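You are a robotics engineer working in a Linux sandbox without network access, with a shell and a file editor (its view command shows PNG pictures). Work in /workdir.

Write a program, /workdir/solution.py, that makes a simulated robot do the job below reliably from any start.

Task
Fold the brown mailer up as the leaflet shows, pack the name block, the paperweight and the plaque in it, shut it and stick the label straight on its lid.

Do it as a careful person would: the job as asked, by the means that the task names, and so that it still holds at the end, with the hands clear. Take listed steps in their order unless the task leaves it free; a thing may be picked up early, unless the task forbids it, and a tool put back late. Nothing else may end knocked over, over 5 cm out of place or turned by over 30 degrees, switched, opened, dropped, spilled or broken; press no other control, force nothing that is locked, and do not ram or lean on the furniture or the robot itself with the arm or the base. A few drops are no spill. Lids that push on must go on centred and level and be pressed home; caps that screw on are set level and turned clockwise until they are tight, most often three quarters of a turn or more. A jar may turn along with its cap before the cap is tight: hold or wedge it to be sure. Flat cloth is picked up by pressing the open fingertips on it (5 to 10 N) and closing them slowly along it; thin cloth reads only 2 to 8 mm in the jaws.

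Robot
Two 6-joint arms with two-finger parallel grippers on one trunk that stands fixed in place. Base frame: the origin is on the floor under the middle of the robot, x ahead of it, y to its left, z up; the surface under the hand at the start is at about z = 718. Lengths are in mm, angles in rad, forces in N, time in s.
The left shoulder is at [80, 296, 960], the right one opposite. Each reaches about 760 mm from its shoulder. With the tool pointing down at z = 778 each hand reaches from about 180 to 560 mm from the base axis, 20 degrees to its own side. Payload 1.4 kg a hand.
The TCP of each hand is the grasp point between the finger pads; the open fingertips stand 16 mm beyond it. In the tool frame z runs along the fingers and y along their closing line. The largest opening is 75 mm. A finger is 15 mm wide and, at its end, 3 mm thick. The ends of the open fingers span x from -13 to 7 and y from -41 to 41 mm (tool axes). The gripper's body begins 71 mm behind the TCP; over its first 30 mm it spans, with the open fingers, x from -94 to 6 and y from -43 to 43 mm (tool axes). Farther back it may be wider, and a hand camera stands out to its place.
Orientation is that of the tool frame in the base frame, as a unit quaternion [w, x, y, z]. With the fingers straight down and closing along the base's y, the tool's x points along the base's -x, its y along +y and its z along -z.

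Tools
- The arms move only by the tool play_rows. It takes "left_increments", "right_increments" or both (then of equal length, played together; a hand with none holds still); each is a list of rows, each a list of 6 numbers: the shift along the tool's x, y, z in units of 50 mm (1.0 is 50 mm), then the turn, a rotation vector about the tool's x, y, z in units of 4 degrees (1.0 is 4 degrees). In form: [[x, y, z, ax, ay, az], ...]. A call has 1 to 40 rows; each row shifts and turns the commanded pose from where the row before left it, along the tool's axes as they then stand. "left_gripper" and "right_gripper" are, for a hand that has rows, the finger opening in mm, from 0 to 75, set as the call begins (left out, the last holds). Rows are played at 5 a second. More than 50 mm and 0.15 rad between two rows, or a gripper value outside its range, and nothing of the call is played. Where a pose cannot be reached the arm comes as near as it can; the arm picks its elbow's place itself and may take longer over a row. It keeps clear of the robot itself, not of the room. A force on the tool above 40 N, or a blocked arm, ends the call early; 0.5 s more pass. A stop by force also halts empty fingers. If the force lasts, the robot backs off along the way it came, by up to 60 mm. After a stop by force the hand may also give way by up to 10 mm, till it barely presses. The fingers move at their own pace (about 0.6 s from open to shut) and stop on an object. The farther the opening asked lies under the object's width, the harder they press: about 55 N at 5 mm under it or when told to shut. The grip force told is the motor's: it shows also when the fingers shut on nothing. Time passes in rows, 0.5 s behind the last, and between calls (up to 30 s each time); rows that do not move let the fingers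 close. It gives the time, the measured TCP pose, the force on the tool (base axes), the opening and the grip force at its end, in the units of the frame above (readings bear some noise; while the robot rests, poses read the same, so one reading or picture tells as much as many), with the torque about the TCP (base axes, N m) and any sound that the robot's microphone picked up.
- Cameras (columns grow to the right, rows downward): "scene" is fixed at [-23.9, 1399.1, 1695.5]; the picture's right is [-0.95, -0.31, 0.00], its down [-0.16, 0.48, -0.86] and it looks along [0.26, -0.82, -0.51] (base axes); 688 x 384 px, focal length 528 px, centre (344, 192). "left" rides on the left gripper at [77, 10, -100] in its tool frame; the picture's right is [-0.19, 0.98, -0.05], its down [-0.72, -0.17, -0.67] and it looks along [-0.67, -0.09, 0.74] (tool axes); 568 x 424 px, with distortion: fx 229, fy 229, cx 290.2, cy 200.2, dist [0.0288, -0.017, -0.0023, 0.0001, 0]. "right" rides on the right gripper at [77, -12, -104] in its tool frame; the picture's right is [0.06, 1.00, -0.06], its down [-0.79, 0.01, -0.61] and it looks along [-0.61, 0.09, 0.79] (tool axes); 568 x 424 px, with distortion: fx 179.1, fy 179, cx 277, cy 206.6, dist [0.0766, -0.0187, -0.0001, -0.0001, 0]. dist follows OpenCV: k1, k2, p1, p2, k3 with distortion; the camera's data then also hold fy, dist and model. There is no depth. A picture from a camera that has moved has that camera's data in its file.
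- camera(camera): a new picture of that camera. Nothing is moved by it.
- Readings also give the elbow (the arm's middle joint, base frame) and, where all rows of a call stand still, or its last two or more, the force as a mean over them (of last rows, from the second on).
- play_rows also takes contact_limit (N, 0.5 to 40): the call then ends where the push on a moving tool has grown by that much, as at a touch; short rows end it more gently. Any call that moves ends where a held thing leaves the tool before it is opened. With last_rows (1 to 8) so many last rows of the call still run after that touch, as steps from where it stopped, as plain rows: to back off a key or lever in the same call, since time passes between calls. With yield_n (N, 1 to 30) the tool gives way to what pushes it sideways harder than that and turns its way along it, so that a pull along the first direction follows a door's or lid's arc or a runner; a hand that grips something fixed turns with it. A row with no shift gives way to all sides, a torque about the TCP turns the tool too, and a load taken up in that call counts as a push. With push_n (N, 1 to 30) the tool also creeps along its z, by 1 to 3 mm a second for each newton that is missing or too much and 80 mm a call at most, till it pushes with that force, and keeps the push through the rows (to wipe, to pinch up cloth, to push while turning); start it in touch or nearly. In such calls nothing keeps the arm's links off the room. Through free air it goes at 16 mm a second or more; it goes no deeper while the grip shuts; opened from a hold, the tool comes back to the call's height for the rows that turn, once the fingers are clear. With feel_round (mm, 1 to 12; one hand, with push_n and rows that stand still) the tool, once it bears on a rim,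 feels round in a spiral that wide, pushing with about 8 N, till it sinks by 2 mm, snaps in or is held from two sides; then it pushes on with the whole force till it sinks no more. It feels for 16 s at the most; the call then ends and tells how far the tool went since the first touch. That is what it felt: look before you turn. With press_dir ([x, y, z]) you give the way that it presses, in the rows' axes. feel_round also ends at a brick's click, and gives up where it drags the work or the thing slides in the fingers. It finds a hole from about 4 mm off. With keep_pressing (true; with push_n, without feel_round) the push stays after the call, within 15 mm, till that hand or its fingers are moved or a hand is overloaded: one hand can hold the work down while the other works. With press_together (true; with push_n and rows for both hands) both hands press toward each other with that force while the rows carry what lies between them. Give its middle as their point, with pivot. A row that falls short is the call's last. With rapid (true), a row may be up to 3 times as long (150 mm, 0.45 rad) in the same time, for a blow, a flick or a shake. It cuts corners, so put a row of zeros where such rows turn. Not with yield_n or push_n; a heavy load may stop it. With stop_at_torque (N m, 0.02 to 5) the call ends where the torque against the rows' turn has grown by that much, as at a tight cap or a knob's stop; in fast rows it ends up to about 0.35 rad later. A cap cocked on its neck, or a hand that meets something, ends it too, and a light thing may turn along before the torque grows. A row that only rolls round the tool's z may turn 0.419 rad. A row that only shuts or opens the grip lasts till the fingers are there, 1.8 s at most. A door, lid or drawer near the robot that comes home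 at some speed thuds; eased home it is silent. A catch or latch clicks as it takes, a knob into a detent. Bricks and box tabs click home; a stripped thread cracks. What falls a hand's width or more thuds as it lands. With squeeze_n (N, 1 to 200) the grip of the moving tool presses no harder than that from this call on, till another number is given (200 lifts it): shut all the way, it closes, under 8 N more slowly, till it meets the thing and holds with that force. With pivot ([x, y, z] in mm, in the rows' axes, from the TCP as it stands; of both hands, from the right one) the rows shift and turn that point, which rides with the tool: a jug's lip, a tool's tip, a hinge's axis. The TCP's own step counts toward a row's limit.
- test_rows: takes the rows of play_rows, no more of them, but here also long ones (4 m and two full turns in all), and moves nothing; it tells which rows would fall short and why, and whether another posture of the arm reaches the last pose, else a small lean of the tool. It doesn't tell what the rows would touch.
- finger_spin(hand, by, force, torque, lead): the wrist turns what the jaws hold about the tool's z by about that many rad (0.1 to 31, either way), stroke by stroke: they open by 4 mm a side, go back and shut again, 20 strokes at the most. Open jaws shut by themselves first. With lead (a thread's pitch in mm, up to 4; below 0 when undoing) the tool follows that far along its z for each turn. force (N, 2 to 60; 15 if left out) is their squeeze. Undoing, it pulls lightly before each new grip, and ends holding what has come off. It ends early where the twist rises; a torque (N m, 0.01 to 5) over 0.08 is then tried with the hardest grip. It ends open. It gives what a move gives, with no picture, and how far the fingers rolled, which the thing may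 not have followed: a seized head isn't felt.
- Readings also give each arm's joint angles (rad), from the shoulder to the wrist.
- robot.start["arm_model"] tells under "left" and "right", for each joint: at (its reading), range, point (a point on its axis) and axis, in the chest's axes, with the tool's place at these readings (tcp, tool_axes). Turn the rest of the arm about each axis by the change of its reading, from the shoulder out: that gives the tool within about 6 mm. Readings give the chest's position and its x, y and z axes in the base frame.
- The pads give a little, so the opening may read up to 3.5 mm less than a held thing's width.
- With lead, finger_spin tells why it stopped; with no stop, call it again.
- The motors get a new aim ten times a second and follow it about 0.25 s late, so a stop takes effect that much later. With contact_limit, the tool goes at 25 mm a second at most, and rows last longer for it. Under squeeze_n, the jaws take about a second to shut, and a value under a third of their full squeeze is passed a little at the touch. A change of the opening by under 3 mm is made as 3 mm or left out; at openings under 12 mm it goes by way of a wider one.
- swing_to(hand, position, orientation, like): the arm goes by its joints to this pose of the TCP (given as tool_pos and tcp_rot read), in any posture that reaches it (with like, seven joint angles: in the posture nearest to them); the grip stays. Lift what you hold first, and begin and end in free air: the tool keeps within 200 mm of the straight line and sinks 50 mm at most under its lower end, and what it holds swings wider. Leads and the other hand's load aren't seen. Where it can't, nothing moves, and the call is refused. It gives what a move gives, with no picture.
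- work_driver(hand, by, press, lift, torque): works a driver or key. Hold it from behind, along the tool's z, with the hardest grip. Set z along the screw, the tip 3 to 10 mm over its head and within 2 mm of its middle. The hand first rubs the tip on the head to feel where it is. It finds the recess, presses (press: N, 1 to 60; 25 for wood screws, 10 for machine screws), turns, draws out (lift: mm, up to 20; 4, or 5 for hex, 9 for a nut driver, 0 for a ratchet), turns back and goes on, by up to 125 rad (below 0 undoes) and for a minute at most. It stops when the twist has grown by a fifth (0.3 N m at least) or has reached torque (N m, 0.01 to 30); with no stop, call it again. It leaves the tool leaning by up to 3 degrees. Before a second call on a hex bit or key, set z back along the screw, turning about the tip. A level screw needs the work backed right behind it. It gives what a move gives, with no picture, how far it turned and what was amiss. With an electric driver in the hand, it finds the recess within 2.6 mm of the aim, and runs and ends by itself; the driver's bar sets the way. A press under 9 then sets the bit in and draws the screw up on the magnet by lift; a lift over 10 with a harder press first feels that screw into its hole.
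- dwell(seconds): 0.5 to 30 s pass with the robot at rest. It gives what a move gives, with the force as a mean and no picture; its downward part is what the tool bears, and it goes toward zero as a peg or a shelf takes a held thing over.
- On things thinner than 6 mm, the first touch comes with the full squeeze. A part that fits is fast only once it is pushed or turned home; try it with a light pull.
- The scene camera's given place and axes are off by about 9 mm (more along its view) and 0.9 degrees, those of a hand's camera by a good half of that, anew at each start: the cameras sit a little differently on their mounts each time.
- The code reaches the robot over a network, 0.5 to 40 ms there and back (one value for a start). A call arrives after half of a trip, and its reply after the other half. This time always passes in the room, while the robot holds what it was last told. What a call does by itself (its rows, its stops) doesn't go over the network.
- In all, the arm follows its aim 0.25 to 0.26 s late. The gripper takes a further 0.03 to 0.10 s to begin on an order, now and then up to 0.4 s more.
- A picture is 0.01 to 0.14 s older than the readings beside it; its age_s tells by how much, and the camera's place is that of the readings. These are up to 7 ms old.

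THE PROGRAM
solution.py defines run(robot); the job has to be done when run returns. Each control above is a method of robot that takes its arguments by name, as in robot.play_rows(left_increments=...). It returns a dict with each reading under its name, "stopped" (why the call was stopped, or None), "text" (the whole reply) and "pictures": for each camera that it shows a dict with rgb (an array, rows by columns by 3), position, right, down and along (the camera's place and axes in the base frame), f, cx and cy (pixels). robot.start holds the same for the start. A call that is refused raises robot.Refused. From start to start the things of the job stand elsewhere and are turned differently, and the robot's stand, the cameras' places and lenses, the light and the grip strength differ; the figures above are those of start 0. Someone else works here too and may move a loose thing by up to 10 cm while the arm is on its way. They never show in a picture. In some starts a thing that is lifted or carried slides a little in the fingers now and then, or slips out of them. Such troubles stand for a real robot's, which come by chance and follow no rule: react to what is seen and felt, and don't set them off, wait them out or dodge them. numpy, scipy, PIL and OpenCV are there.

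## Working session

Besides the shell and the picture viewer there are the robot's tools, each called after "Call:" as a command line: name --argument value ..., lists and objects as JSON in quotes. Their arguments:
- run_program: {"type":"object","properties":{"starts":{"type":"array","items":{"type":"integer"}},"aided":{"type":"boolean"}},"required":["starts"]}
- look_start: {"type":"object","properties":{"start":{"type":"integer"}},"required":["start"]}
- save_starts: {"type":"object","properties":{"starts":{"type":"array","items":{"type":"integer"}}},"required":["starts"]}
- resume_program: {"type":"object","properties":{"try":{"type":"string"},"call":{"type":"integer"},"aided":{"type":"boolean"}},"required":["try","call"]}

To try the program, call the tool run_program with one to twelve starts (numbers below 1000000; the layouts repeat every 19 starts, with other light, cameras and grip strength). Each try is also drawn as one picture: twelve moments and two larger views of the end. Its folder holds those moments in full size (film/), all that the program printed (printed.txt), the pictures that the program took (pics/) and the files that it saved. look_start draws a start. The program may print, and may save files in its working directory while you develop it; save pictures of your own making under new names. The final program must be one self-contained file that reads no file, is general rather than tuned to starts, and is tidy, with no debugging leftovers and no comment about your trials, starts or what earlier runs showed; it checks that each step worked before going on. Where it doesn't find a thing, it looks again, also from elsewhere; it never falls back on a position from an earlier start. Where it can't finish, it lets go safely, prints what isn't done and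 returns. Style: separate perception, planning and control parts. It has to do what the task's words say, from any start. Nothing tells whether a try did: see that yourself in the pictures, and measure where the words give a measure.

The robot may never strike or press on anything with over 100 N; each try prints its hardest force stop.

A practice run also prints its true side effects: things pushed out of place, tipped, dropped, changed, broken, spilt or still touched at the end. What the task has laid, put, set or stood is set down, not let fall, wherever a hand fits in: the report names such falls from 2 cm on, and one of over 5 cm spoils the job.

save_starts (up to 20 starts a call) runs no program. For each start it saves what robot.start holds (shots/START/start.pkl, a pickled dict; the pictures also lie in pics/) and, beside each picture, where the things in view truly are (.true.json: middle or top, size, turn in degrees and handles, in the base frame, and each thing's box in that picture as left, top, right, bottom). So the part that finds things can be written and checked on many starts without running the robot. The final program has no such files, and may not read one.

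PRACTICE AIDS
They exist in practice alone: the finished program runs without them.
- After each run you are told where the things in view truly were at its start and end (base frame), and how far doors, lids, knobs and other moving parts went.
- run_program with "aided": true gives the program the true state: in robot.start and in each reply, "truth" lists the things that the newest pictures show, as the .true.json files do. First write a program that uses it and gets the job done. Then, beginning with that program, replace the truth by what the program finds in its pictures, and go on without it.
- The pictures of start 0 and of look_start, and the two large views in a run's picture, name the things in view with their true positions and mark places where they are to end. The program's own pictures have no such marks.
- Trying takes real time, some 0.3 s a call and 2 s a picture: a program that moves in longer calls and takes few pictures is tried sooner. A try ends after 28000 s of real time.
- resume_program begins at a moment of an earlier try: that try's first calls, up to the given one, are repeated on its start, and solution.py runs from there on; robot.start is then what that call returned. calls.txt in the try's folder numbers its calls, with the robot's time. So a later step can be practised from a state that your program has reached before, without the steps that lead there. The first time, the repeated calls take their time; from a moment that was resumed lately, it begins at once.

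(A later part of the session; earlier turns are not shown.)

```bash
cd /workdir && cat src/loads.py src/steps.py src/planner.py
```

```text
from folds import *

# ======================================================================================================
# Control: what a hand does with an item or the label, in that thing's frame or the mailer's
# ======================================================================================================

Grasp = namedtuple('Grasp', 'key width toward')
TIP_HEIGHT = 3
LABEL_SPOT = np.array([20, 0, 54.5])


def item_grasp(name, toward, camera, tilt):
    key = at((0, 0, TIP_HEIGHT + abs(tilt) / 15), across(toward, 0, camera, tilt))
    return Grasp(key, abs(heading(toward)) @ ITEMS[name].size, toward)


def pick_up(hand, grasp):
    touching = raised(grasp.key, -TIP_HEIGHT)
    hand.reach(raised(grasp.key, 50), min(grasp.width + 28, 75))
    hand.look()
    hand.go(raised(grasp.key, 24))
    hand.look()
    touch(hand, touching, 6)
    hand.expect(hand.miss()[2] < 9, 'a finger came down on something')
    hand.go(touching, grasp.key)
    hand.grip(200, grasp.width - 8, grasp.width + 5)
    hand.go(raised(grasp.key, 25), step=12)


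def set_down(hand, grasp, spot, lean):
    """With a lean, the item comes down on one edge and tips flat as the fingers open."""
    edge = spot + grasp.width / 2 * heading(grasp.toward)
    key = Key(about(edge, heading(grasp.toward + 90), lean) @ shift(*spot) @ grasp.key.pose)
    above = Key(shift(*(64 * Z + lean * heading(grasp.toward) if spot[2] else 25 * Z)) @ key.pose)
    hand.reach(above)
    hand.go(raised(key, 16), step=15)
    touch(hand, key, 4)
    hand.expect(norm(hand.miss()) < 22, 'the thing does not go down')
    hand.go(key)
    hand.release(grasp.width + 12)
    hand.go(above)


def label_key(y, z, slope, swing, camera):
    """A key at the label's near end, with a finger above it and one below."""
    return at((0, y, z), turn(0, -slope * DEG) @ turn(2, swing * DEG) @ axes(Y, camera * X))


def peel_label(hand, swing, camera, slope):
    key = label_key(-27, -2, slope, swing, camera)
    before = Key(shift(26 * np.tan(swing * DEG), -26, 5) @ key.pose)
    hand.reach(raised(before, 30), 22)
    hand.look()
    hand.go(before, key, step=10, hold=1)
    hand.grip(200, -2, 3)
    hand.go(*(label_key(y, z, slope + z / 6, swing, camera) for y, z in ((-32, 8), (-39, 20), (-44, 40), (-44, 80))),
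            step=6)


def on_lid(key):
    return Key(shift(*LABEL_SPOT) @ key.pose)


def lay_label(hand, swing, camera, slope):
    """Sets the label's far end on the lid, and lowers its near end in an arc about that."""
    arc = [on_lid(label_key(39 - 67 * np.cos(angle), 67 * np.sin(angle), slope, swing, camera))
           for angle in np.linspace(slope + 3, 5, 6) * DEG]
    hand.reach(raised(arc[0], 22))
    hand.look()
    hand.go(*arc, step=6, hold=1)


def let_label_go(hand, swing, camera, slope):
    first, *others = (on_lid(label_key(y, z, slope, swing, camera))
                      for y, z in ((-25, 12), (-32, 12), (-46, 15), (-55, 18), (-62, 30)))
    hand.go(first, gap=12, hold=3)
    hand.go(*others, step=4)


def press_label(hand, R):
    pin(hand, LABEL_SPOT + 22 * Y, R, 7)


def smooth_label(hand, R):
    for y in (0, -27):
        key = at(LABEL_SPOT + y * Y, R)
        hand.go(raised(key, 25))
        touch(hand, key, 7)
        hand.go(key, raised(key, 25))
from loads import *

# ======================================================================================================
# Planning: the steps of the job, and the ways in which each can be done
# ======================================================================================================

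Step = namedtuple('Step', 'name subject least result ways')
Handle = namedtuple('Handle', 'role drag')
# For each item: its spot in the mailer, the closing direction, the lean, and the cameras' sides with tilts.
PACKING = {'name block': ((-20, 24), -90, 20, ((-1, 0), (-1, 15), (1, 15), (1, 30), (-1, 30))),
           'paperweight': ((43, -3), -90, 10, ((1, 0), (1, 15), (-1, 15), (-1, 25))),
           'plaque': ((-22, -17), 0, 0, ((-1, 30), (-1, 38)))}


class Role:
    """What one hand does in a step; risk tells how far that is from the preferred way to do it."""

    def __init__(self, hand, mirror, action, *arguments, risk=0):
        self.hand, self.mirror, self.action, self.arguments, self.risk = hand, mirror, action, arguments, risk

    def act(self, actor):
        self.action(actor, *self.arguments)


def roles(hand, mirror, action, *choices):
    """An action with every combination of its arguments, which are listed from the preferred one on."""
    return [Role(hand, mirror, action, *(value for _, value in picks), risk=sum(rank for rank, _ in picks))
            for picks in product(*map(enumerate, choices))]


def risk_of(way):
    return sum(role.risk for role in way)


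def wall_ways(action, point, leans, force):
    """One hand works on the front or the back wall while the other pins the floor down."""
    ways = []
    for hand, mirror in product(HANDS, (1, -1)):
        holders = [role for camera in (1, -1) for role in roles(
            OTHER[hand], mirror, pin, [point], [across(-90, lean, camera, tilt) for lean, tilt in leans], [force])]
        ways += product(roles(hand, mirror, action, (0, 15, 30)), holders)
    return ways


def side_steps(hand):
    """The steps for the side of the mailer that this hand has before it."""
    mirror, other = -SIDE[hand], OTHER[hand]
    pinning = [(25, 0)], [leaning(toward, lean, toward) for toward, lean in (
        (-15, 35), (-35, 35), (0, 35), (-15, 22), (-50, 25))], [16], [50]
    on_floor = roles(other, -mirror, pin, *pinning)
    on_front = roles(other, -mirror, grip_wall, [(50, -53.5, 27)], [leaning(0, lean, 0) for lean in (45, 35, 55)], [9])
    upright = roles(other, -mirror, pin_upright, (35, 25), *pinning) if hand == 'right' else on_floor

    def step(name, part, least, result, action, choices, holders):
        return Step(name.format(hand), f'{hand} {part}', least, {f'{hand} {k}': v for k, v in result.items()},
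                    list(product(roles(hand, mirror, action, *choices), holders)))

    rolled = dict.fromkeys(('outer', 'top', 'inner', 'front ear', 'back ear'), 90)
    return ([step(f'fold the {{}} {end} ear', f'{end} ear', 66, {f'{end} ear': 85}, fold_ear,
                  ([end], [leaning(toward, 49, camera + roll) for roll in (0, 20)]), on_floor)
             for end, toward, camera in (('front', -10, -125), ('back', -30, -133))],
            [step('raise the {} side', 'outer', 22, {'outer': 38}, raise_side, ((0, 15), (50, 44, 38)), on_floor)],
            [step('roll the {} side in', 'inner', 75, rolled, fold_side, ((0, 15), (28, 20)), upright)],
            [step('bend the {} wing', 'wing', 35, {'wing': 55}, bend_wing, [(50, 65)], on_front),
             step('crimp the {} wing', 'wing', 84, {'wing': 92}, crimp_wing, [(55, 65)], on_front)])


def packing_step(name):
    spot, toward, lean, styles = PACKING[name]
    return Step(f'pack the {name}', name, None, {},
                [(Role(hand, 1, set_down, item_grasp(name, toward, *style), np.r_[spot, HALF_CARD], lean),)
                 for hand, style in product(HANDS, styles)])


def parking_roles(name):
    return [Role(hand, 1, set_down, item_grasp(name, toward, 1, tilt), np.zeros(3), 0, risk=abs(tilt) / 15)
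            for tilt, toward, hand in product((0, 20, 40, 55, -15, -30), (90, 0), HANDS)
            if toward or ITEMS[name].size[0] < 60]


def label_step(peelings):
    ways = []
    for hand in HANDS:
        pressers = [Role(OTHER[hand], 1, press_label, leaning(toward, lean, toward))
                    for lean, toward in product((30, 45), 90 - SIDE[hand] * np.array([90, 55, 120]))]
        ways += product(pressers, [Role(hand, 1, lay_label, swing, camera, slope, risk=(abs(swing) + slope) / 10)
                                   for (peeler, swing, camera), slope in product(peelings, (42, 52)) if peeler == hand])
    return Step('stick the label on', 'label', None, {}, ways)


def job_steps(peelings):
    """All steps in their order, given the roles by which the label can be had from its feeder."""
    walls = [Step('pry the front wall up', 'front', 11, {'front': 20},
                  wall_ways(pry_front, (40, 30), list(product((-20, -8), (0, 20, 40))), 22)),
             Step('fold the back wall', 'back', 68, {'back': 85, 'lid': -3},
                  wall_ways(fold_back, (10, -38), list(product([16], (0, 15, 30))), 20)),
             Step('fold the front wall', 'front', 72, {'front': 83},
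                  wall_ways(fold_front, (40, 14), list(product((0, -6, 6), (20, 35, 50))), 18))]
    ears, outsides, insides, wings = (right + left for right, left in zip(side_steps('right'), side_steps('left')))
    tuck_ways = [way for hand in HANDS for way in product(
        roles(hand, -SIDE[hand], bend_tuck, (45, 60)),
        roles(OTHER[hand], SIDE[hand], grip_wall, [(50, -53.5, 27)], [leaning(0, lean, 0) for lean in (45, 55)], [9]))]
    return [*walls, *ears, *outsides, *insides, *map(packing_step, PACKING), *wings,
            Step('bend the tuck flap', 'tuck', 45, {'tuck': 58, 'lid': -4}, tuck_ways),
            Step('shut the lid', 'lid', 85, {'lid': 92, 'tuck': 88},
                 [(role,) for hand in HANDS for role in roles(hand, -SIDE[hand], shut_lid, (15, 30))]),
            label_step(peelings)]


def handles(angles):
    """The holds by which one hand can move the mailer; drag tells how hard they make it to turn on the spot."""
    def pressing(point, towards, drag, gap=75):
        return [Handle(role, drag) for hand, mirror in product(HANDS, (1, -1)) for role in roles(
            hand, mirror, pin, [point], [leaning(toward, lean, toward) for lean in (12, 32) for toward in towards],
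            [19], [gap])]

    if angles['lid'] > 60:
        return pressing((0, 0, 55), (0, -45, -90, 45), 350)
    if angles['front'] > 60:
        return [Handle(role, 0) for hand, mirror in product(HANDS, (1, -1)) for role in roles(
            hand, mirror, grip_wall, [apply(panel_frame('front', angles), (30, -81, 0))],
            [across(-90, 92 - angles['front'], 1, tilt) for tilt in (0, 20, 40)], [0])]
    y, gap = (-10, 60) if angles['back'] > 40 else (0, 75)
    holds = pressing((176, y), (0, 25, -25, 180), 110, gap) + pressing((115, y * 1.4), (0, 25, -25, 180), 120, gap)
    if angles['back'] + angles['lid'] < 5:
        holds += pressing((0, 81), (90, 65, -65, -90), 250) + pressing((0, 236), (90, 70, -70, -90), 180)
        holds += pressing((0, 0), (0, 45, -45), 350)
    return holds
from steps import *

# ======================================================================================================
# Planning: where the mailer has to lie for each step, and how it gets there
# ======================================================================================================

PLACES = grid(np.arange(220, 561, 20), np.arange(-260, 321, 20), np.arange(-180, 180, 10))
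PLACE_STEP, PLACE_UNITS = PLACES[1, 1, 1] - PLACES[0, 0, 0], np.array([1, 1, 200 * DEG])
NEIGHBOURS = grid(*[(-1, 0, 1)] * 3)
STRIDES = norm(NEIGHBOURS * PLACE_STEP * PLACE_UNITS)
LID_ACTIONS = fold_back, bend_wing, crimp_wing, bend_tuck, shut_lid
AMPLE, MOVE_COST, NEVER = 20, 200, 1e6


class Ghost:
    """Stands in for a hand, and only notes where an action would take it."""

    def __init__(self, angles):
        self.angles, self.track, self.gap = angles, [], 0

    def reach(self, key, gap=None):
        self.go(key, gap=gap)

    def go(self, *keys, gap=None, **_):
        self.gap = self.gap if gap is None else gap
        self.track += [(key, self.gap) for key in keys]

    def grip(self, *_):
        self.gap = 0

    def miss(self):
        return np.zeros(3)

    def __getattr__(self, _):
        return lambda *_: None


def rehearse(role, angles):
    """The keys of a role that differ enough to need a check each, with the fingers' gap; the last one first."""
    ghost = Ghost(angles if role.mirror > 0 else swap_sides(angles))
    role.act(ghost)
    traits = np.array([np.r_[apply(key.pose, [fingertip(), -WRIST_TO_TCP]).ravel(), 4 * key.force, gap]
                       for key, gap in ghost.track])
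    chosen = [len(traits) - 1]
    while (distance := norm(traits[:, None] - traits[chosen]).min(1)).max() > 35:
        chosen.append(distance.argmax())
    return [ghost.track[i] for i in chosen]


def open_lid(angles):
    """The lid with its flaps as solids in the mailer's frame, while it stands up."""
    if angles.get('back', 0) < 60 or angles['lid'] > 60:
        return []
    return [panel for name, panel in zip(NAMES, panel_solids(np.eye(4), angles)) if hangs_on(name, 'lid')]


def nearest_cell(place):
    offsets = PLACES - place
    offsets[..., 2] = wrap(offsets[..., 2])
    return np.unravel_index(norm(offsets * PLACE_UNITS).argmin(), PLACES.shape[:3])


def descend(start, cost, toll):
    """The path of places along which the cost falls most steeply."""
    cell, moves = nearest_cell(start), NEIGHBOURS.reshape(-1, 3).astype(int)
    path = [np.r_[PLACES[cell][:2], start[2] + wrap(PLACES[cell][2] - start[2])]]
    while True:
        around = (cell + moves) % cost.shape
        onward = (cost + toll)[tuple(around.T)] + STRIDES.ravel()
        if onward.min() > cost[cell] + .01:
            break
        cell = tuple(around[onward.argmin()])
        path.append(path[-1] + moves[onward.argmin()] * PLACE_STEP)
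    path = np.array([start, *path[1:-1], path[-1]])
    path[1:-1] = (path[:-2] + path[1:-1] + path[2:]) / 3
    return resample(path, norm(np.diff(path, axis=0) * PLACE_UNITS), 12)


def alike(name, places):
    """For each place of an item, those that can't be told from it."""
    return places[..., None, :] + np.outer(np.arange(0, 360, 180 if ITEMS[name].corner_count == 4 else 20), Z)


class Planner:
    def __init__(self, scene):
        self.scene, self.belief = scene, scene.belief
        self.known_maps = {}

    def role_ease(self, role, angles, origins, solids=None):
        """The room to spare (mm; below 0: impossible) for a role at many origins, and its postures there."""
        ease, postures, orders = np.full(len(origins), float(AMPLE)), [], []
        for key, gap in rehearse(role, angles):
            live, (q, asked) = ease > 0, np.zeros((2, len(origins), 6))
            T, force = placed(key, origins[live], role.mirror)
            q[live], margin = inverse(role.hand, T)
            asked[live] = loaded(role.hand, q[live], force) - self.belief.joint_errors(role.hand)
            margin = np.minimum(margin, np.minimum(asked - LIMITS[0], LIMITS[1] - asked)[live].min(-1) - .03)
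            tips = apply(T, [fingertip()])[:, 0]
            borne = np.where(tips[:, 2] < self.belief.table + 5, self.scene.over_table(tips) - 8 - gap / 2, AMPLE)
            ease[live] = np.min([ease[live], 150 * margin, borne], 0)
            postures.append((q, gap))
            orders.append(asked)
        lid = [] if role.action in LID_ACTIONS else open_lid(angles)
        for (q, gap), asked in zip(postures, orders):
            live = ease > 0
            centres, radii = balls(role.hand, q[live], gap)
            above = (centres[..., 2] - radii)[:, 2 * len(FINGER_BALLS):].min(-1) - self.belief.table
            ease[live] = np.min([ease[live], clearance(centres, radii, solids or self.scene.fixtures()) - 5, 3 * above,
                                 clearance(*balls(role.hand, asked[live], gap), TRUNK) - 6,
                                 clearance(apply(np.linalg.inv(origins[live]), centres), radii, lid) + 4], 0)
        return ease, postures

    def way_eases(self, ways, angles, origins, enough=np.inf):
        """The room to spare for each way (one role, or a worker and a holder) at each origin."""
        known = {role: self.role_ease(role, angles, origins) for role in {role for way in ways for role in way}}
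        eases = np.array([np.min([known[role][0] for role in way], 0) for way in ways])
        served = np.zeros(len(origins), bool)
        for ease, (worker, *holders) in zip(eases, ways):
            ease[served] = 0
            for holder, (q, gap) in product(holders, known[worker][1]):
                live, (held, held_gap) = ease > 0, known[holder][1][0]
                if live.any():
                    distance = apart(balls(worker.hand, q[live], gap), balls(holder.hand, held[live], held_gap))
                    ease[live] = np.minimum(ease[live], 3 * distance)
            served |= ease > enough
        return eases

    def best_way(self, ways, tried):
        """The easiest way as things stand now, or None; ways that have been tried count for less."""
        eases = self.way_eases(ways, self.belief.angles, self.belief.box[None])[:, 0]
        merit = np.where(eases > 0, np.minimum(eases, 6 + eases / 10) - [risk_of(way) + 2 * tried[way] for way in ways], -NEVER)
        return ways[merit.argmax()] if eases.max() > 0 else None

    def mailer_rim(self, places, angles):
        points = folded(panel_frames(np.eye(4), angles), EDGE_PANEL, EDGE_POINT)[EDGE_BEYOND < 0]
        return apply(level(places, self.belief.box[2, 3]), points[::4])

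    def maps(self, step, angles):
        """For all places: the mailer's distance from fixtures and from falling, and the step's least risk."""
        if step.name not in self.known_maps:
            boxes = level(PLACES, self.belief.box[2, 3])
            room = np.minimum(clearance(self.mailer_rim(PLACES, angles), 0, self.scene.fixtures()),
                              self.scene.over_table(apply(boxes, corners(np.array([150, 90, 0])))).min(-1))
            ways, risk = sorted(step.ways, key=risk_of), np.full(room.shape, NEVER)
            risk[room > 10] = np.where(self.way_eases(ways, angles, boxes[room > 10], 6).T > 6,
                                       [risk_of(way) for way in ways], NEVER).min(1)
            self.known_maps[step.name] = room, risk
        return self.known_maps[step.name]

    def itinerary(self, steps):
        """Paths for the mailer: one to a place that suits the first step, then those that later steps need."""
        angles, stages = self.belief.angles, []
        for step in steps:
            stages.append((*self.maps(step, angles), MOVE_COST * (5 if angles['lid'] > 60 else 1)))
            angles = {**angles, **step.result}
        if stages[0][1].min() == NEVER:
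            raise Setback(f'there is no room to {steps[0].name}')
        rim_points = self.mailer_rim(PLACES, self.belief.angles)
        crowding = sum(clearance(rim_points, 0, [item]) < 15 for item in self.scene.item_solids())
        ahead, tables = np.zeros(PLACES.shape[:3]), []
        for room, risk, move_cost in reversed(stages):
            doubt = 1 - ndimage.uniform_filter((risk < NEVER) * 1., 3, mode=('constant', 'constant', 'wrap'))
            there = ahead + 20 * risk + 300 * doubt + 2 * np.clip(35 - room, 0, None)
            toll = 25 * crowding + 10 * np.clip(20 - room, 0, None) + 1
            toll[[0, -1]] = toll[:, [0, -1]] = NEVER
            via = there
            for _ in range(40):
                via = np.minimum(via, ndimage.grey_erosion(via + toll, structure=-STRIDES, mode='wrap'))
            ahead = np.minimum(there, via + move_cost) - there.min()
            tables.insert(0, (via, toll, there > via + move_cost))
        place, paths = self.belief.state[PLACE], []
        for cost, toll, worth_moving in tables:
            if not paths or worth_moving[nearest_cell(place)]:
                paths.append(descend(place, cost, toll))
                place = paths[-1][-1]
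        return paths

    def best_handle(self, path, tried):
        """The number and role of the hold that gets the mailer farthest along a path, and that part of it."""
        boxes, angles = level(path, self.belief.box[2, 3]), self.belief.angles
        options = []
        for number, handle in enumerate(handles(angles)):
            ease = self.role_ease(handle.role, angles, boxes)[0]
            count = np.r_[ease > 3, False].argmin()
            if count > 1:
                tips = placed(rehearse(handle.role, angles)[0][0], boxes[:count], handle.role.mirror).pose[:, :3, 3]
                twist = handle.drag * abs(np.diff(path[:count, 2])) * DEG
                grip = np.minimum(1, (norm(np.diff(tips, axis=0)) + 1) / (twist + 1)).sum()
                options.append((grip * .6 ** tried[number] + ease[:count].min() / AMPLE, number, handle, count))
        if not options:
            raise Setback('neither hand can move the mailer')
        _, number, handle, count = max(options, key=lambda option: option[0])
        return number, handle.role, path[:count]

    def items_in_the_way(self, way, path):
        """The loose things that the hands or the mailer would touch."""
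        angles, boxes = self.belief.angles, level(path, self.belief.box[2, 3])
        swept = [balls(role.hand, q, gap) for role in way for q, gap in self.role_ease(role, angles, boxes)[1]]
        names = []
        for name, item in zip(self.scene.items, self.scene.item_solids()):
            distances = clearance(self.mailer_rim(path, angles), 0, [item])
            if distances.min() < min(distances[0] - 5, 8) or min(clearance(*arm, [item]).min() for arm in swept) < 5:
                names.append(name)
        return names

    def pick_eases(self, name, putter, places):
        """The room to spare for taking or leaving an item at some places, held as a role that sets it down."""
        solids = (self.scene.fixtures() + self.scene.item_solids(but=name)
                  + [panel for panel in panel_solids(self.belief.box, self.belief.angles)
                     if panel[0][2, 3] > self.belief.table + 8])
        origins = level(places.reshape(-1, 3), self.belief.table)
        picker = Role(putter.hand, 1, pick_up, putter.arguments[0])
        return self.role_ease(picker, {}, origins, solids)[0].reshape(places.shape[:-1])

    def best_pick(self, name, putters):
        """Of some roles that set an item down, the one for which it is easiest to get, and its place; or None."""
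        places = alike(name, self.scene.items[name])
        eases = np.array([self.pick_eases(name, putter, places) for putter in putters])
        putter, place = np.unravel_index(eases.argmax(), eases.shape)
        return (putters[putter], places[place]) if eases.max() > 1 else None

    def distance_from_mailer(self, spots, places):
        shadow = folded(panel_frames(np.eye(4), self.belief.angles), FACE_PANEL, FACE_POINT)[::3]
        return spatial.KDTree(apply(level(places, 0), shadow)[..., :2].reshape(-1, 2)).query(spots[:, :2])[0]

    def best_parking(self, name, packers, paths):
        """A role that puts an item aside, and the places from and to which it takes it; or None.

        The new place is clear of the first path; if it can be, also of the others, and handy for a packer."""
        spots = self.scene.spots(25)
        spots = np.c_[spots, np.full(len(spots), self.belief.table + 10)]
        others = self.scene.fixtures() + self.scene.item_solids(but=name)
        spots = spots[np.min([self.scene.over_table(spots), clearance(spots[:, None], 0, others),
                              self.distance_from_mailer(spots, paths[0])], 0) > 55]
        places = spots[:, None] * [1, 1, 0] + np.outer(np.arange(0, 360, 20), Z)
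        starts = alike(name, self.scene.items[name])
        handy = np.max([self.pick_eases(name, packer, places) for packer in packers], 0).clip(0, 12)
        handy = np.max([np.roll(handy, round(yaw / 20), 1) for yaw in (starts - starts[0])[:, 2]], 0)
        merit = (self.distance_from_mailer(spots, np.vstack(paths))[:, None].clip(0, 170) + 6 * handy
                 + clearance(spots[:, None], 0, others)[:, None].clip(0, 120) / 2
                 - norm((places - starts[0])[..., :2]) / 10)
        options = []
        for putter in parking_roles(name):
            taking = self.pick_eases(name, putter, starts)
            if taking.max() > 1 and (leaving := self.pick_eases(name, putter, places)).max(initial=0) > 6:
                worth = np.where(leaving > 6, merit + 2 * leaving, -NEVER) + 5 * taking.max() - 10 * putter.risk
                options.append((worth.max(), putter, starts[taking.argmax()], places.reshape(-1, 3)[worth.argmax()]))
        return max(options, key=lambda option: option[0])[1:] if options else None

    def peelings(self):
        """For each hand, swing and camera side that allow it, the role that takes the label off its feeder."""
        origin, solids = level([self.scene.feeder], self.belief.table + FEEDER_HEIGHT), self.scene.fixtures(False)
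        eases = {role: self.role_ease(role, {}, origin, solids)[0][0] for hand in HANDS
                 for role in roles(hand, 1, peel_label, (0, 20, -20, 35, 45), (1, -1), (27, 17, 37, 47, 55))}
        enough = np.clip(max(eases.values()) - 2, 0, 8)
        return {(role.hand, *role.arguments[:2]): role for role in reversed(eases) if eases[role] > enough}
```

```bash
cd /workdir && cat src/folds.py src/motion.py
```

```text
from hands import *

# ======================================================================================================
# Control: what a hand does to the mailer, in the mailer's frame and for its right side
# ======================================================================================================

PRY_GAP, CREASE_TIME = 40, 8


def at(point, R, force=(0, 0, 0), offset=0):
    return Key(tool_at(np.asarray(point, float), R, offset), np.asarray(force, float))


def raised(key, height):
    return Key(shift(0, 0, height) @ key.pose)


def backed(key, distance):
    return Key(key.pose @ shift(0, 0, -distance))


def bearing(key, newtons):
    return Key(key.pose, -newtons * Z)


def across(toward, lean, camera, tilt):
    """A tool that closes along an azimuth and leans that way, then tilts toward its camera (1: at the left)."""
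    return leaning(toward, lean, toward + 90 * camera) @ turn(1, -tilt * DEG)


class Crease:
    """Puts a fingertip on the outer face of a panel that hinges on the floor."""

    def __init__(self, name, along, camera, tilt):
        self.outward, self.camera, self.tilt = PANELS[name].outward, camera, tilt
        self.origin = PANELS[name].hinge + along * abs(np.cross(Z, self.outward))

    def key(self, fold, radius, lean, gap=0, push=0, lift=0, down=0, above=0):
        out, normal = (np.cos(a * DEG) * self.outward + np.sin(a * DEG) * Z for a in (fold, fold + 90))
        R = across(np.arctan2(self.outward[1], self.outward[0]) / DEG, lean, self.camera, self.tilt)
        return at(self.origin + radius * out - HALF_CARD * normal + (above + self.tilt / 15) * Z, R,
                  lift * normal - push * out - down * Z, self.camera * (gap / 2 if gap else -2.5))


def touch(hand, key, force):
    """Comes down on a key, ever more slowly, and presses there."""
    light = min(force, 7)
    hand.go(*(raised(key, height) for height in (12, 8, 6, 4, 2, 0)), bearing(key, light / 2), bearing(key, light),
            hold=1)
    hand.feel_height()
    hand.go(bearing(key, (light + force) / 2), bearing(key, force))


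def pin(hand, point, R, force, gap=0):
    key = at((*point, HALF_CARD)[:3], R)
    hand.reach(raised(key, 30), gap)
    hand.look()
    touch(hand, key, force)


def grip_wall(hand, point, R, force):
    key = at(point, R)
    hand.reach(raised(key, 45), 32)
    hand.look()
    hand.go(key)
    hand.grip(40, 1, 14)
    hand.go(bearing(key, force))


def right_walls(hand, lean):
    """Pinches the ends of both ears and presses them down, which pulls the front and back wall upright."""
    if hand.angles['back'] < 77:
        def on_ear(fold, force=0):
            T = about(PANELS['back'].hinge, X, fold - 90) @ at((85, 17, 12), leaning(-90, 40, -90)).pose
            return Key(T, -force * Z)

        hand.reach(backed(on_ear(hand.angles['back']), 60), 24)
        hand.look()
        hand.go(on_ear(hand.angles['back']))
        hand.grip(20, 1, 9)
        hand.go(on_ear(84, 4), on_ear(93, 4), on_ear(95, 8), hold=10)
        hand.go(on_ear(93))
        hand.go(gap=24, hold=2)
    else:
        hand.reach(at((85, 0, 68), leaning(-90, lean, -90)), 30)
        hand.look()
    key = at((85, 5, 8), leaning(-90, lean, -90))
    hand.go(raised(key, 9))
    hand.grip(22, 1, 9)
    hand.go(*(bearing(raised(key, height), force) for height, force in ((8, 5), (6, 9), (4, 13), (2, 13), (0, 13))))
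    hand.wait(CREASE_TIME / 2)
    hand.go(key)
    hand.go(gap=24, hold=3)
    hand.go(raised(key, 62))


def pin_upright(hand, lean, *pinning):
    right_walls(hand, lean)
    pin(hand, *pinning)


def pry(hand, crease, radius, angle, leans, pushes, lift):
    """Lifts a flat panel by the friction of one finger pad on its cut edge, till a crease yields."""
    def key(fold=0, out=0, **load):
        return crease.key(fold, radius + out, np.interp(fold, (0, angle), leans), PRY_GAP, **load)

    hand.reach(key(out=9, above=30), PRY_GAP)
    hand.look()
    touch(hand, key(out=7), 7)
    hand.go(key(out=7, down=1), key(push=6, down=3), key(push=13, down=5), hold=1, braced=True)
    hand.go(key(push=3, down=8), hold=1, braced=True)
    hand.go(key(push=pushes[0], down=4 + .4 * pushes[0]), braced=True)
    folds = np.r_[np.arange(-1, 3) / radius / DEG, np.linspace(4 / radius / DEG, angle, 10)]
    hand.go(*(key(fold, push=np.interp(fold, (0, angle), pushes), lift=np.interp(fold, (0, 15), (0, lift)))
              for fold in folds), braced=True)
    hand.go(key(angle), key(angle * .7), key(angle * .4), key(angle * .4, 14), braced=True)


def pry_front(hand, tilt):
    crease = Crease('front', 40, 1, tilt)
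    if hand.angles['front'] < 5:
        pry(hand, crease, 54, 30, (7, 7), (12, 14), 4)
    pry(hand, crease, 54, 64, (18, 33), (9, 4), 3.5)


def push_over(hand, crease, start):
    """Pushes a wall over, far enough to spring back to upright, and holds it there while its crease sets."""
    def key(fold, lift=0):
        return crease.key(fold, 45, np.interp(fold, (70, 140), (52, 40)), lift=lift)

    hand.go(*(key(fold, np.interp(fold, (40, 140), (3.5, 6.5)))
              for fold in (*np.linspace(start, 130, 11), 136, 141, 145, 148, 150, 152)))
    hand.wait(2 * CREASE_TIME)
    hand.go(*map(key, range(145, 59, -20)), crease.key(40, 70, 52))


def fold_front(hand, tilt):
    crease, rest = Crease('front', 40, 1, tilt), hand.angles['front']
    hand.reach(crease.key(max(rest - 25, 0), 85, 50, above=25), 0)
    hand.look()
    hand.go(crease.key(max(rest - 12, 8), 62, 50))
    push_over(hand, crease, rest)


def fold_back(hand, tilt):
    """Lifts the lid's far edge, slips in under it, and pushes it up, each time from nearer to the floor.

    In the end the lid rests on the other hand, which bends it straight again."""
    def key(fold, radius, torque=0):
        return crease.key(fold, radius, 55, lift=torque / radius)

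    crease, rest = Crease('back', 10, -1, tilt), hand.angles['back']
    if rest < 10:
        pry(hand, crease, 207, 22, (16, 16), (8, 9), 1.2)
        hand.go(crease.key(0, 224, 50, above=30), gap=0)
    else:
        hand.reach(crease.key(0, 224, 50, above=30), 0)
        hand.look()
    if rest < 20:
        hand.go(crease.key(0, 218, 50, above=12), crease.key(0, 213, 50, above=4),
                crease.key(0, 203, 50, push=1, above=4), crease.key(2, 195, 50, push=3, above=4),
                crease.key(8, 182, 55, push=2))
        hand.go(*(key(fold, 178, 240) for fold in range(15, 86, 10)), step=20, hold=15)
        hand.go(key(60, 180), key(35, 180), key(12, 180))
    if rest < 45:
        hand.go(key(10, 125), *(key(fold, 118, 240) for fold in range(25, 106, 10)), step=20, hold=15)
        hand.go(key(75, 120), key(45, 120), key(20, 110))
    hand.go(key(30, 45), step=20)
    push_over(hand, crease, 45)
    hand.go(key(20, 130), key(15, 180))


def fold_ear(hand, end, R):
    name = f'right {end} ear'
    rest = min(hand.angles[name], 0)

    def key(fold, radius=36, off=5, load=0):
        T = panel_frame(name, {**hand.angles, name: fold})
        y = PANELS[end].outward[1] * np.interp(fold, (45, 90, 140), (80, 69, 62))
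        return at(apply(T, (85 + radius, y, -off)), R, load * T[:3, 2])

    hand.reach(key(rest, 40, 18), 0)
    hand.look()
    hand.go(*(key(fold, load=min(2.5, (fold - rest) / 15)) for fold in (*np.arange(rest, 138, 15), 143)))
    hand.wait(CREASE_TIME)
    hand.go(*map(key, range(130, 39, -15)))


def raise_side(hand, tilt, lean):
    crease = Crease('right outer', -27, -1, tilt)
    if hand.angles['right outer'] < 15:
        pry(hand, crease, 116.5, 28, (12, 12), (8.5, 10), 1.5)
        hand.go(crease.key(0, 134, 38, above=40), gap=0)
    else:
        hand.reach(crease.key(0, 134, 38, above=40), 0)
        hand.look()
    hand.go(crease.key(0, 132, lean, above=15), crease.key(0, 127, lean, above=6),
            crease.key(0, 110, lean, push=1, above=6), crease.key(10, 100, lean, push=1),
            *(crease.key(fold, 100, lean, lift=1.5) for fold in (20, 35, 50, 65, 80)), hold=10)
    hand.go(*(crease.key(fold, 102, lean) for fold in (60, 40, 22)), crease.key(20, 135, 30))


def fold_side(hand, tilt, lean):
    """Stands the side up and rolls it over the ears with one finger, which keeps close to the creases.

    A rising pinch takes the tabs across the floor, and a falling one strokes them into their slots."""
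    def key(x, z, gap, inward=0, down=0, toward=-90):
        return at((x, -3, z), leaning(toward, lean, -90), (-inward, 0, -down), gap / 2 + 1.5)

    crease = Crease('right outer', -27, -1, tilt)
    if hand.angles['right top'] + hand.angles['right inner'] < 55:
        hand.reach(crease.key(15, 135, 30), 0)
        hand.look()
        hand.go(crease.key(12, 104, 40), *(crease.key(fold, radius, 38, lift=1.5)
                                           for fold, radius in ((24, 86), (40, 76), (55, 70), (68, 70))),
                key(95, 72, 0, 2, toward=-55), step=15)
        hand.go(key(80, 76, 44, 4, 1), key(68, 72, 44, 4, 3), key(60, 61, 44, 3, 4), key(56, 51, 44, 2, 5),
                gap=44, step=8, squeeze_n=200)
    else:
        hand.reach(crease.key(12, 110, 35), 0)
        hand.look()
        hand.go(*(crease.key(fold, radius, 42, lift=fold / 25)
                  for fold, radius in ((9, 65), (25, 48), (45, 44), (65, 44), (80, 44))),
                key(89, 46, 0, 4, toward=-55), step=15)
        hand.wait(CREASE_TIME)
        hand.go(key(104, 54, 0), key(104, 72, 0))
        hand.go(key(104, 72, 66), gap=66)
        hand.go(key(78, 69, 66, 1, 1), key(58, 63, 66, 1.5, 2), key(50, 56, 66, 1.5, 3), key(48, 47, 66, 1, 4), step=8)
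        hand.go(key(48, 46, 36, 4, 4), gap=36, step=5, hold=1, squeeze_n=200)
    hand.go(key(53, 38, 38, 0, 3), gap=38, step=5)
    hand.expect(hand.miss()[2] < 7 and norm(hand.miss()) < 15, 'the side is caught on the ears')
    hand.go(key(58, 23, 33, 0, 3), gap=33, step=5, hold=1)
    for height in (19, 15, 22):
        hand.go(key(68, height, 22), key(78.5, height + 3, 10), gap=0, step=3, hold=3, squeeze_n=200)
        hand.go(key(78.5, height, 10, 0, 4), gap=0, hold=2, squeeze_n=10)
        hand.go(key(78.5, height - 5, 10, 0, 14), step=2, hold=1)
        hand.go(key(78.5, height - 1, 10))
        if hand.heard_click():
            break
        hand.go(key(72, height, 18), gap=18, hold=2)
    hand.go(gap=30, hold=3, squeeze_n=200)
    hand.go(key(68.5, 70, 30))
    hand.go(key(80, 66, 0), gap=0, hold=2)
    hand.go(key(80, 57, 0), key(80, 57, 0, 0, 14), hold=2)


def bend_by_grip(hand, keys, back, time):
    """Takes a flap by its faces at the first key, bends it through the others, and eases it back."""
    hand.reach(backed(keys[0], 50), 30)
    hand.look()
    hand.go(keys[0])
    hand.grip(35, 1, 9)
    hand.go(*keys, hold=1)
    hand.wait(time)
    hand.go(*back)
    hand.go(gap=30, hold=2)
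    hand.go(backed(back[-1], 50))


def bend_wing(hand, slant):
    def key(fold):
        T = panel_frame('right wing', {**hand.angles, 'right wing': fold})
        return Key(T @ tool_at(np.array([101, 160.5, 0]), axes(-heading(90 - slant), X)))

    bend_by_grip(hand, [key(fold) for fold in np.linspace(hand.angles['right wing'], 100, 11)],
                 [key(fold) for fold in range(90, 54, -7)], 5)


def crimp_wing(hand, lean):
    """Straddles the lid from the side, which sweeps the wing in, and squeezes the two together."""
    def key(gap, inward=34, off=2, push=0):
        point = apply(panel_frame('lid', hand.angles), (77 - inward, 153.5, -off))
        return at(point, leaning(0, lean, 0), -push * X, -gap / 2)

    hand.reach(key(38, -48, 8), 38)
    hand.look()
    hand.go(*(key(38, inward, 7, 4) for inward in (-10, 10, 34)), step=12, hold=1)
    for gap in (24, 14):
        hand.go(key(gap), gap=gap, hold=3, squeeze_n=20)
    hand.wait(CREASE_TIME)
    hand.go(key(66, 34, 7), gap=66, hold=2)
    hand.go(key(66, -25, 7), step=15)


def bend_tuck(hand, slant):
    def key(lid, tuck, down=0):
        T = panel_frame('tuck', {**hand.angles, 'lid': lid, 'tuck': tuck})
        return Key(T @ tool_at(np.array([45, 242, 0]), axes(-heading(90 - slant), X)), -down * Z)

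    bend_by_grip(hand, [key(hand.angles['lid'], hand.angles['tuck']), key(-8, 45), key(-15, 85, 2), key(-28, 104, 3)],
                 [key(-22, 80), key(-16, 62)], CREASE_TIME)


def shut_lid(hand, tilt):
    """Cradles the corner of lid and tuck flap between the fingers, and leads the flap in behind the front."""
    def key(fold, load, gap=33):
        pitch = max(0, fold - 33) if gap == 33 else 0
        behind = gap * np.sin((23 + fold - pitch) * DEG) / np.sin(113 * DEG) - 2.3 if gap == 33 else 26
        point = apply(panel_frame('lid', {'back': 90, 'lid': fold}), (5, 212 - behind, -HALF_CARD))
        return at(point, across(-90, pitch, 1, tilt), (0, -.2 * load * (fold < 80), -load), -gap / 2)

    rest = min(hand.angles['lid'], 60)
    hand.reach(raised(key(rest - 3, 0), 45), 33)
    hand.look()
    hand.go(*(key(fold, 4) for fold in np.linspace(rest, 72, 12)), step=8)
    hand.go(key(74, 3, 42), gap=42, hold=1)
    hand.go(key(82, 3, 42), key(90, 3, 42), key(90, 8, 42), step=6, hold=1)
    hand.expect(hand.miss()[2] < 8, 'the lid does not go down')
    hand.wait(CREASE_TIME)
from route import *

# ======================================================================================================
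# Control: moving the arms
# ======================================================================================================

Key = namedtuple('Key', 'pose force', defaults=[np.zeros(3)])


def placed(key, origin, mirror):
    """A key that was given in a thing's frame (or in each of many), in the robot's."""
    T = origin * [mirror, 1, 1, 1]
    return Key(T @ key.pose * [1, mirror, 1, 1], T[..., :3, :3] @ key.force)


def between(a, b, share):
    return Key(blend(a.pose, b.pose, share), a.force + share * (b.force - a.force))


def subdivide(start, stops, step, turning):
    """Puts enough keys between the stops, each a dict by hand, for all hands to move in small steps."""
    rows = []
    for stop in stops:
        count = 1 + int(max(max(norm(key.pose[:3, 3] - start[hand].pose[:3, 3]) / step,
                                norm(rotvec(key.pose[:3, :3] @ start[hand].pose[:3, :3].T)) / turning
                                + norm(key.force - start[hand].force) / 8) for hand, key in stop.items()))
        rows += [{hand: between(start[hand], key, (i + 1) / count) for hand, key in stop.items()}
                 for i in range(count)]
        start = stop
    return rows


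class Arms:
    """Takes the tools to true poses, with forces at the fingertips."""

    def __init__(self, robot, belief, obstacles):
        self.robot, self.belief = robot, belief
        self.reading = {hand: Reading(robot.start, hand) for hand in HANDS}
        self.obstacles = obstacles
        self.command, self.goal, self.lag, self.loads = {}, {}, {}, {}
        self.clicks = 0
        for hand in HANDS:
            self.rebase(hand)

    def call(self, control, **arguments):
        try:
            reply = getattr(self.robot, control)(**arguments)
        except self.robot.Refused as refusal:
            raise Setback(f'the robot refused: {refusal}') from refusal
        self.clicks += reply['text'].count('click')
        if 'clock' in reply:
            self.reading = {hand: Reading(reply, hand) for hand in HANDS}
        return reply

    def pose(self, hand):
        return self.belief.tool(self.reading[hand])

    def balls(self, hand):
        return balls(hand, inverse(hand, self.pose(hand))[0], self.reading[hand].gap)

    def view(self, hand):
        return View(self.call('camera', camera=hand)['pictures'][hand], self.reading[hand])

    def rebase(self, hand):
        self.command[hand], self.goal[hand] = Key(self.reading[hand].pose), Key(self.pose(hand))
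        self.lag[hand] = self.reading[hand].joints, np.zeros(6)

    def synchronise(self, hand):
        """Rows are relative; one absolute move makes the commanded pose exactly known."""
        T = self.command[hand].pose
        self.call('swing_to', hand=hand, position=T[:3, 3].tolist(),
                  orientation=np.roll(Rotation.from_matrix(T[:3, :3]).as_quat(), 1).tolist())

    def order(self, hand, key):
        """The pose to command for a key, allowing for the arm's errors, softness and friction."""
        q = self.belief.joints_for(hand, key.pose)
        before, lag = self.lag[hand]
        self.lag[hand] = q, np.clip(lag + 1.5 * (q - before), -JOINT_LAG, JOINT_LAG)
        q = loaded(hand, q, key.force) + self.lag[hand][1]
        return Key(forward(hand, np.clip(q, LIMITS[0] + .01, LIMITS[1] - .01))[0])

    def send(self, rows, options):
        increments = {hand + '_increments': [] for hand in rows[0]}
        for row in rows:
            for hand, key in row.items():
                move = inv(self.command[hand].pose) @ key.pose
                increments[hand + '_increments'].append(
                    np.r_[move[:3, 3] / 50, rotvec(move[:3, :3]) / (4 * DEG)].tolist())
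            self.command.update(row)
        return self.call('play_rows', **increments, **options)

    def play(self, stops, step=25, hold=0, **options):
        """Moves through stops, each a dict of keys by hand, and rests for some rows at the last.

        It goes on after a harmless stop: card that leaves the fingers, or a peak in a force that was meant."""
        hands = list(stops[0])
        peaks = 2 * any(stop[hand].force.any() for stop in [self.goal, *stops] for hand in hands)
        rows = [{hand: self.order(hand, key) for hand, key in row.items()}
                for row in subdivide(self.goal, stops + stops[-1:] * hold, step, .12)]
        self.goal.update(stops[-1])
        while rows := subdivide(self.command, rows, 49, .145):
            reply = self.send(rows[:40], options)
            if not reply['stopped'] and 'short by' not in reply['text']:
                rows = rows[40:]
                continue
            stop = re.search(r'row (\d+).*(held thing|the force)', reply['text'])
            peaks -= bool(stop) and stop[2] == 'the force'
            if not stop or peaks < 0 or any(hand in self.loads for hand in hands):
                for hand in hands:
                    self.rebase(hand)
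                raise Setback(f'a move ended early ({reply["stopped"] or "out of reach"})')
            rows = rows[min(int(stop[1]), len(rows)) - 1:]
            self.command.update(rows[0])
            for hand in hands:
                self.synchronise(hand)

    def travel(self, hand, T, gap=None):
        """Goes to a pose on a way that keeps the arm and its load clear of everything."""
        other_arm, solids = self.balls(OTHER[hand]), self.obstacles()
        grip = {} if gap is None else {hand + '_gripper': gap}
        if grip and gap < self.reading[hand].gap - 10:
            self.play([{hand: self.goal[hand]}], **grip)

        def room(q):
            arm = balls(hand, q, self.reading[hand].gap if gap is None else gap)
            least = np.minimum(clearance(*arm, solids), apart(arm, other_arm) - 10)
            if hand in self.loads:
                least = np.minimum(least, clearance(apply(forward(hand, q)[0], self.loads[hand]), 0, solids))
            return least

        for berth in (20, 8):
            path = find_route(inverse(hand, self.goal[hand].pose)[0], inverse(hand, T)[0], room, berth)
            if path is not None:
                poses = forward(hand, resample(path, joint_distance(path[1:], path[:-1]), 24))[0]
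                return self.play([{hand: Key(pose)} for pose in poses[1:]], 45, **grip)
        raise Setback(f'no free way for the {hand} hand')

    def park(self, hand):
        T = forward(hand, np.array([.25 * SIDE[hand], -.25, 1.85, 1.3, 0, 0]))[0]
        if not np.allclose(T, self.goal[hand].pose):
            self.travel(hand, T, 75)
```

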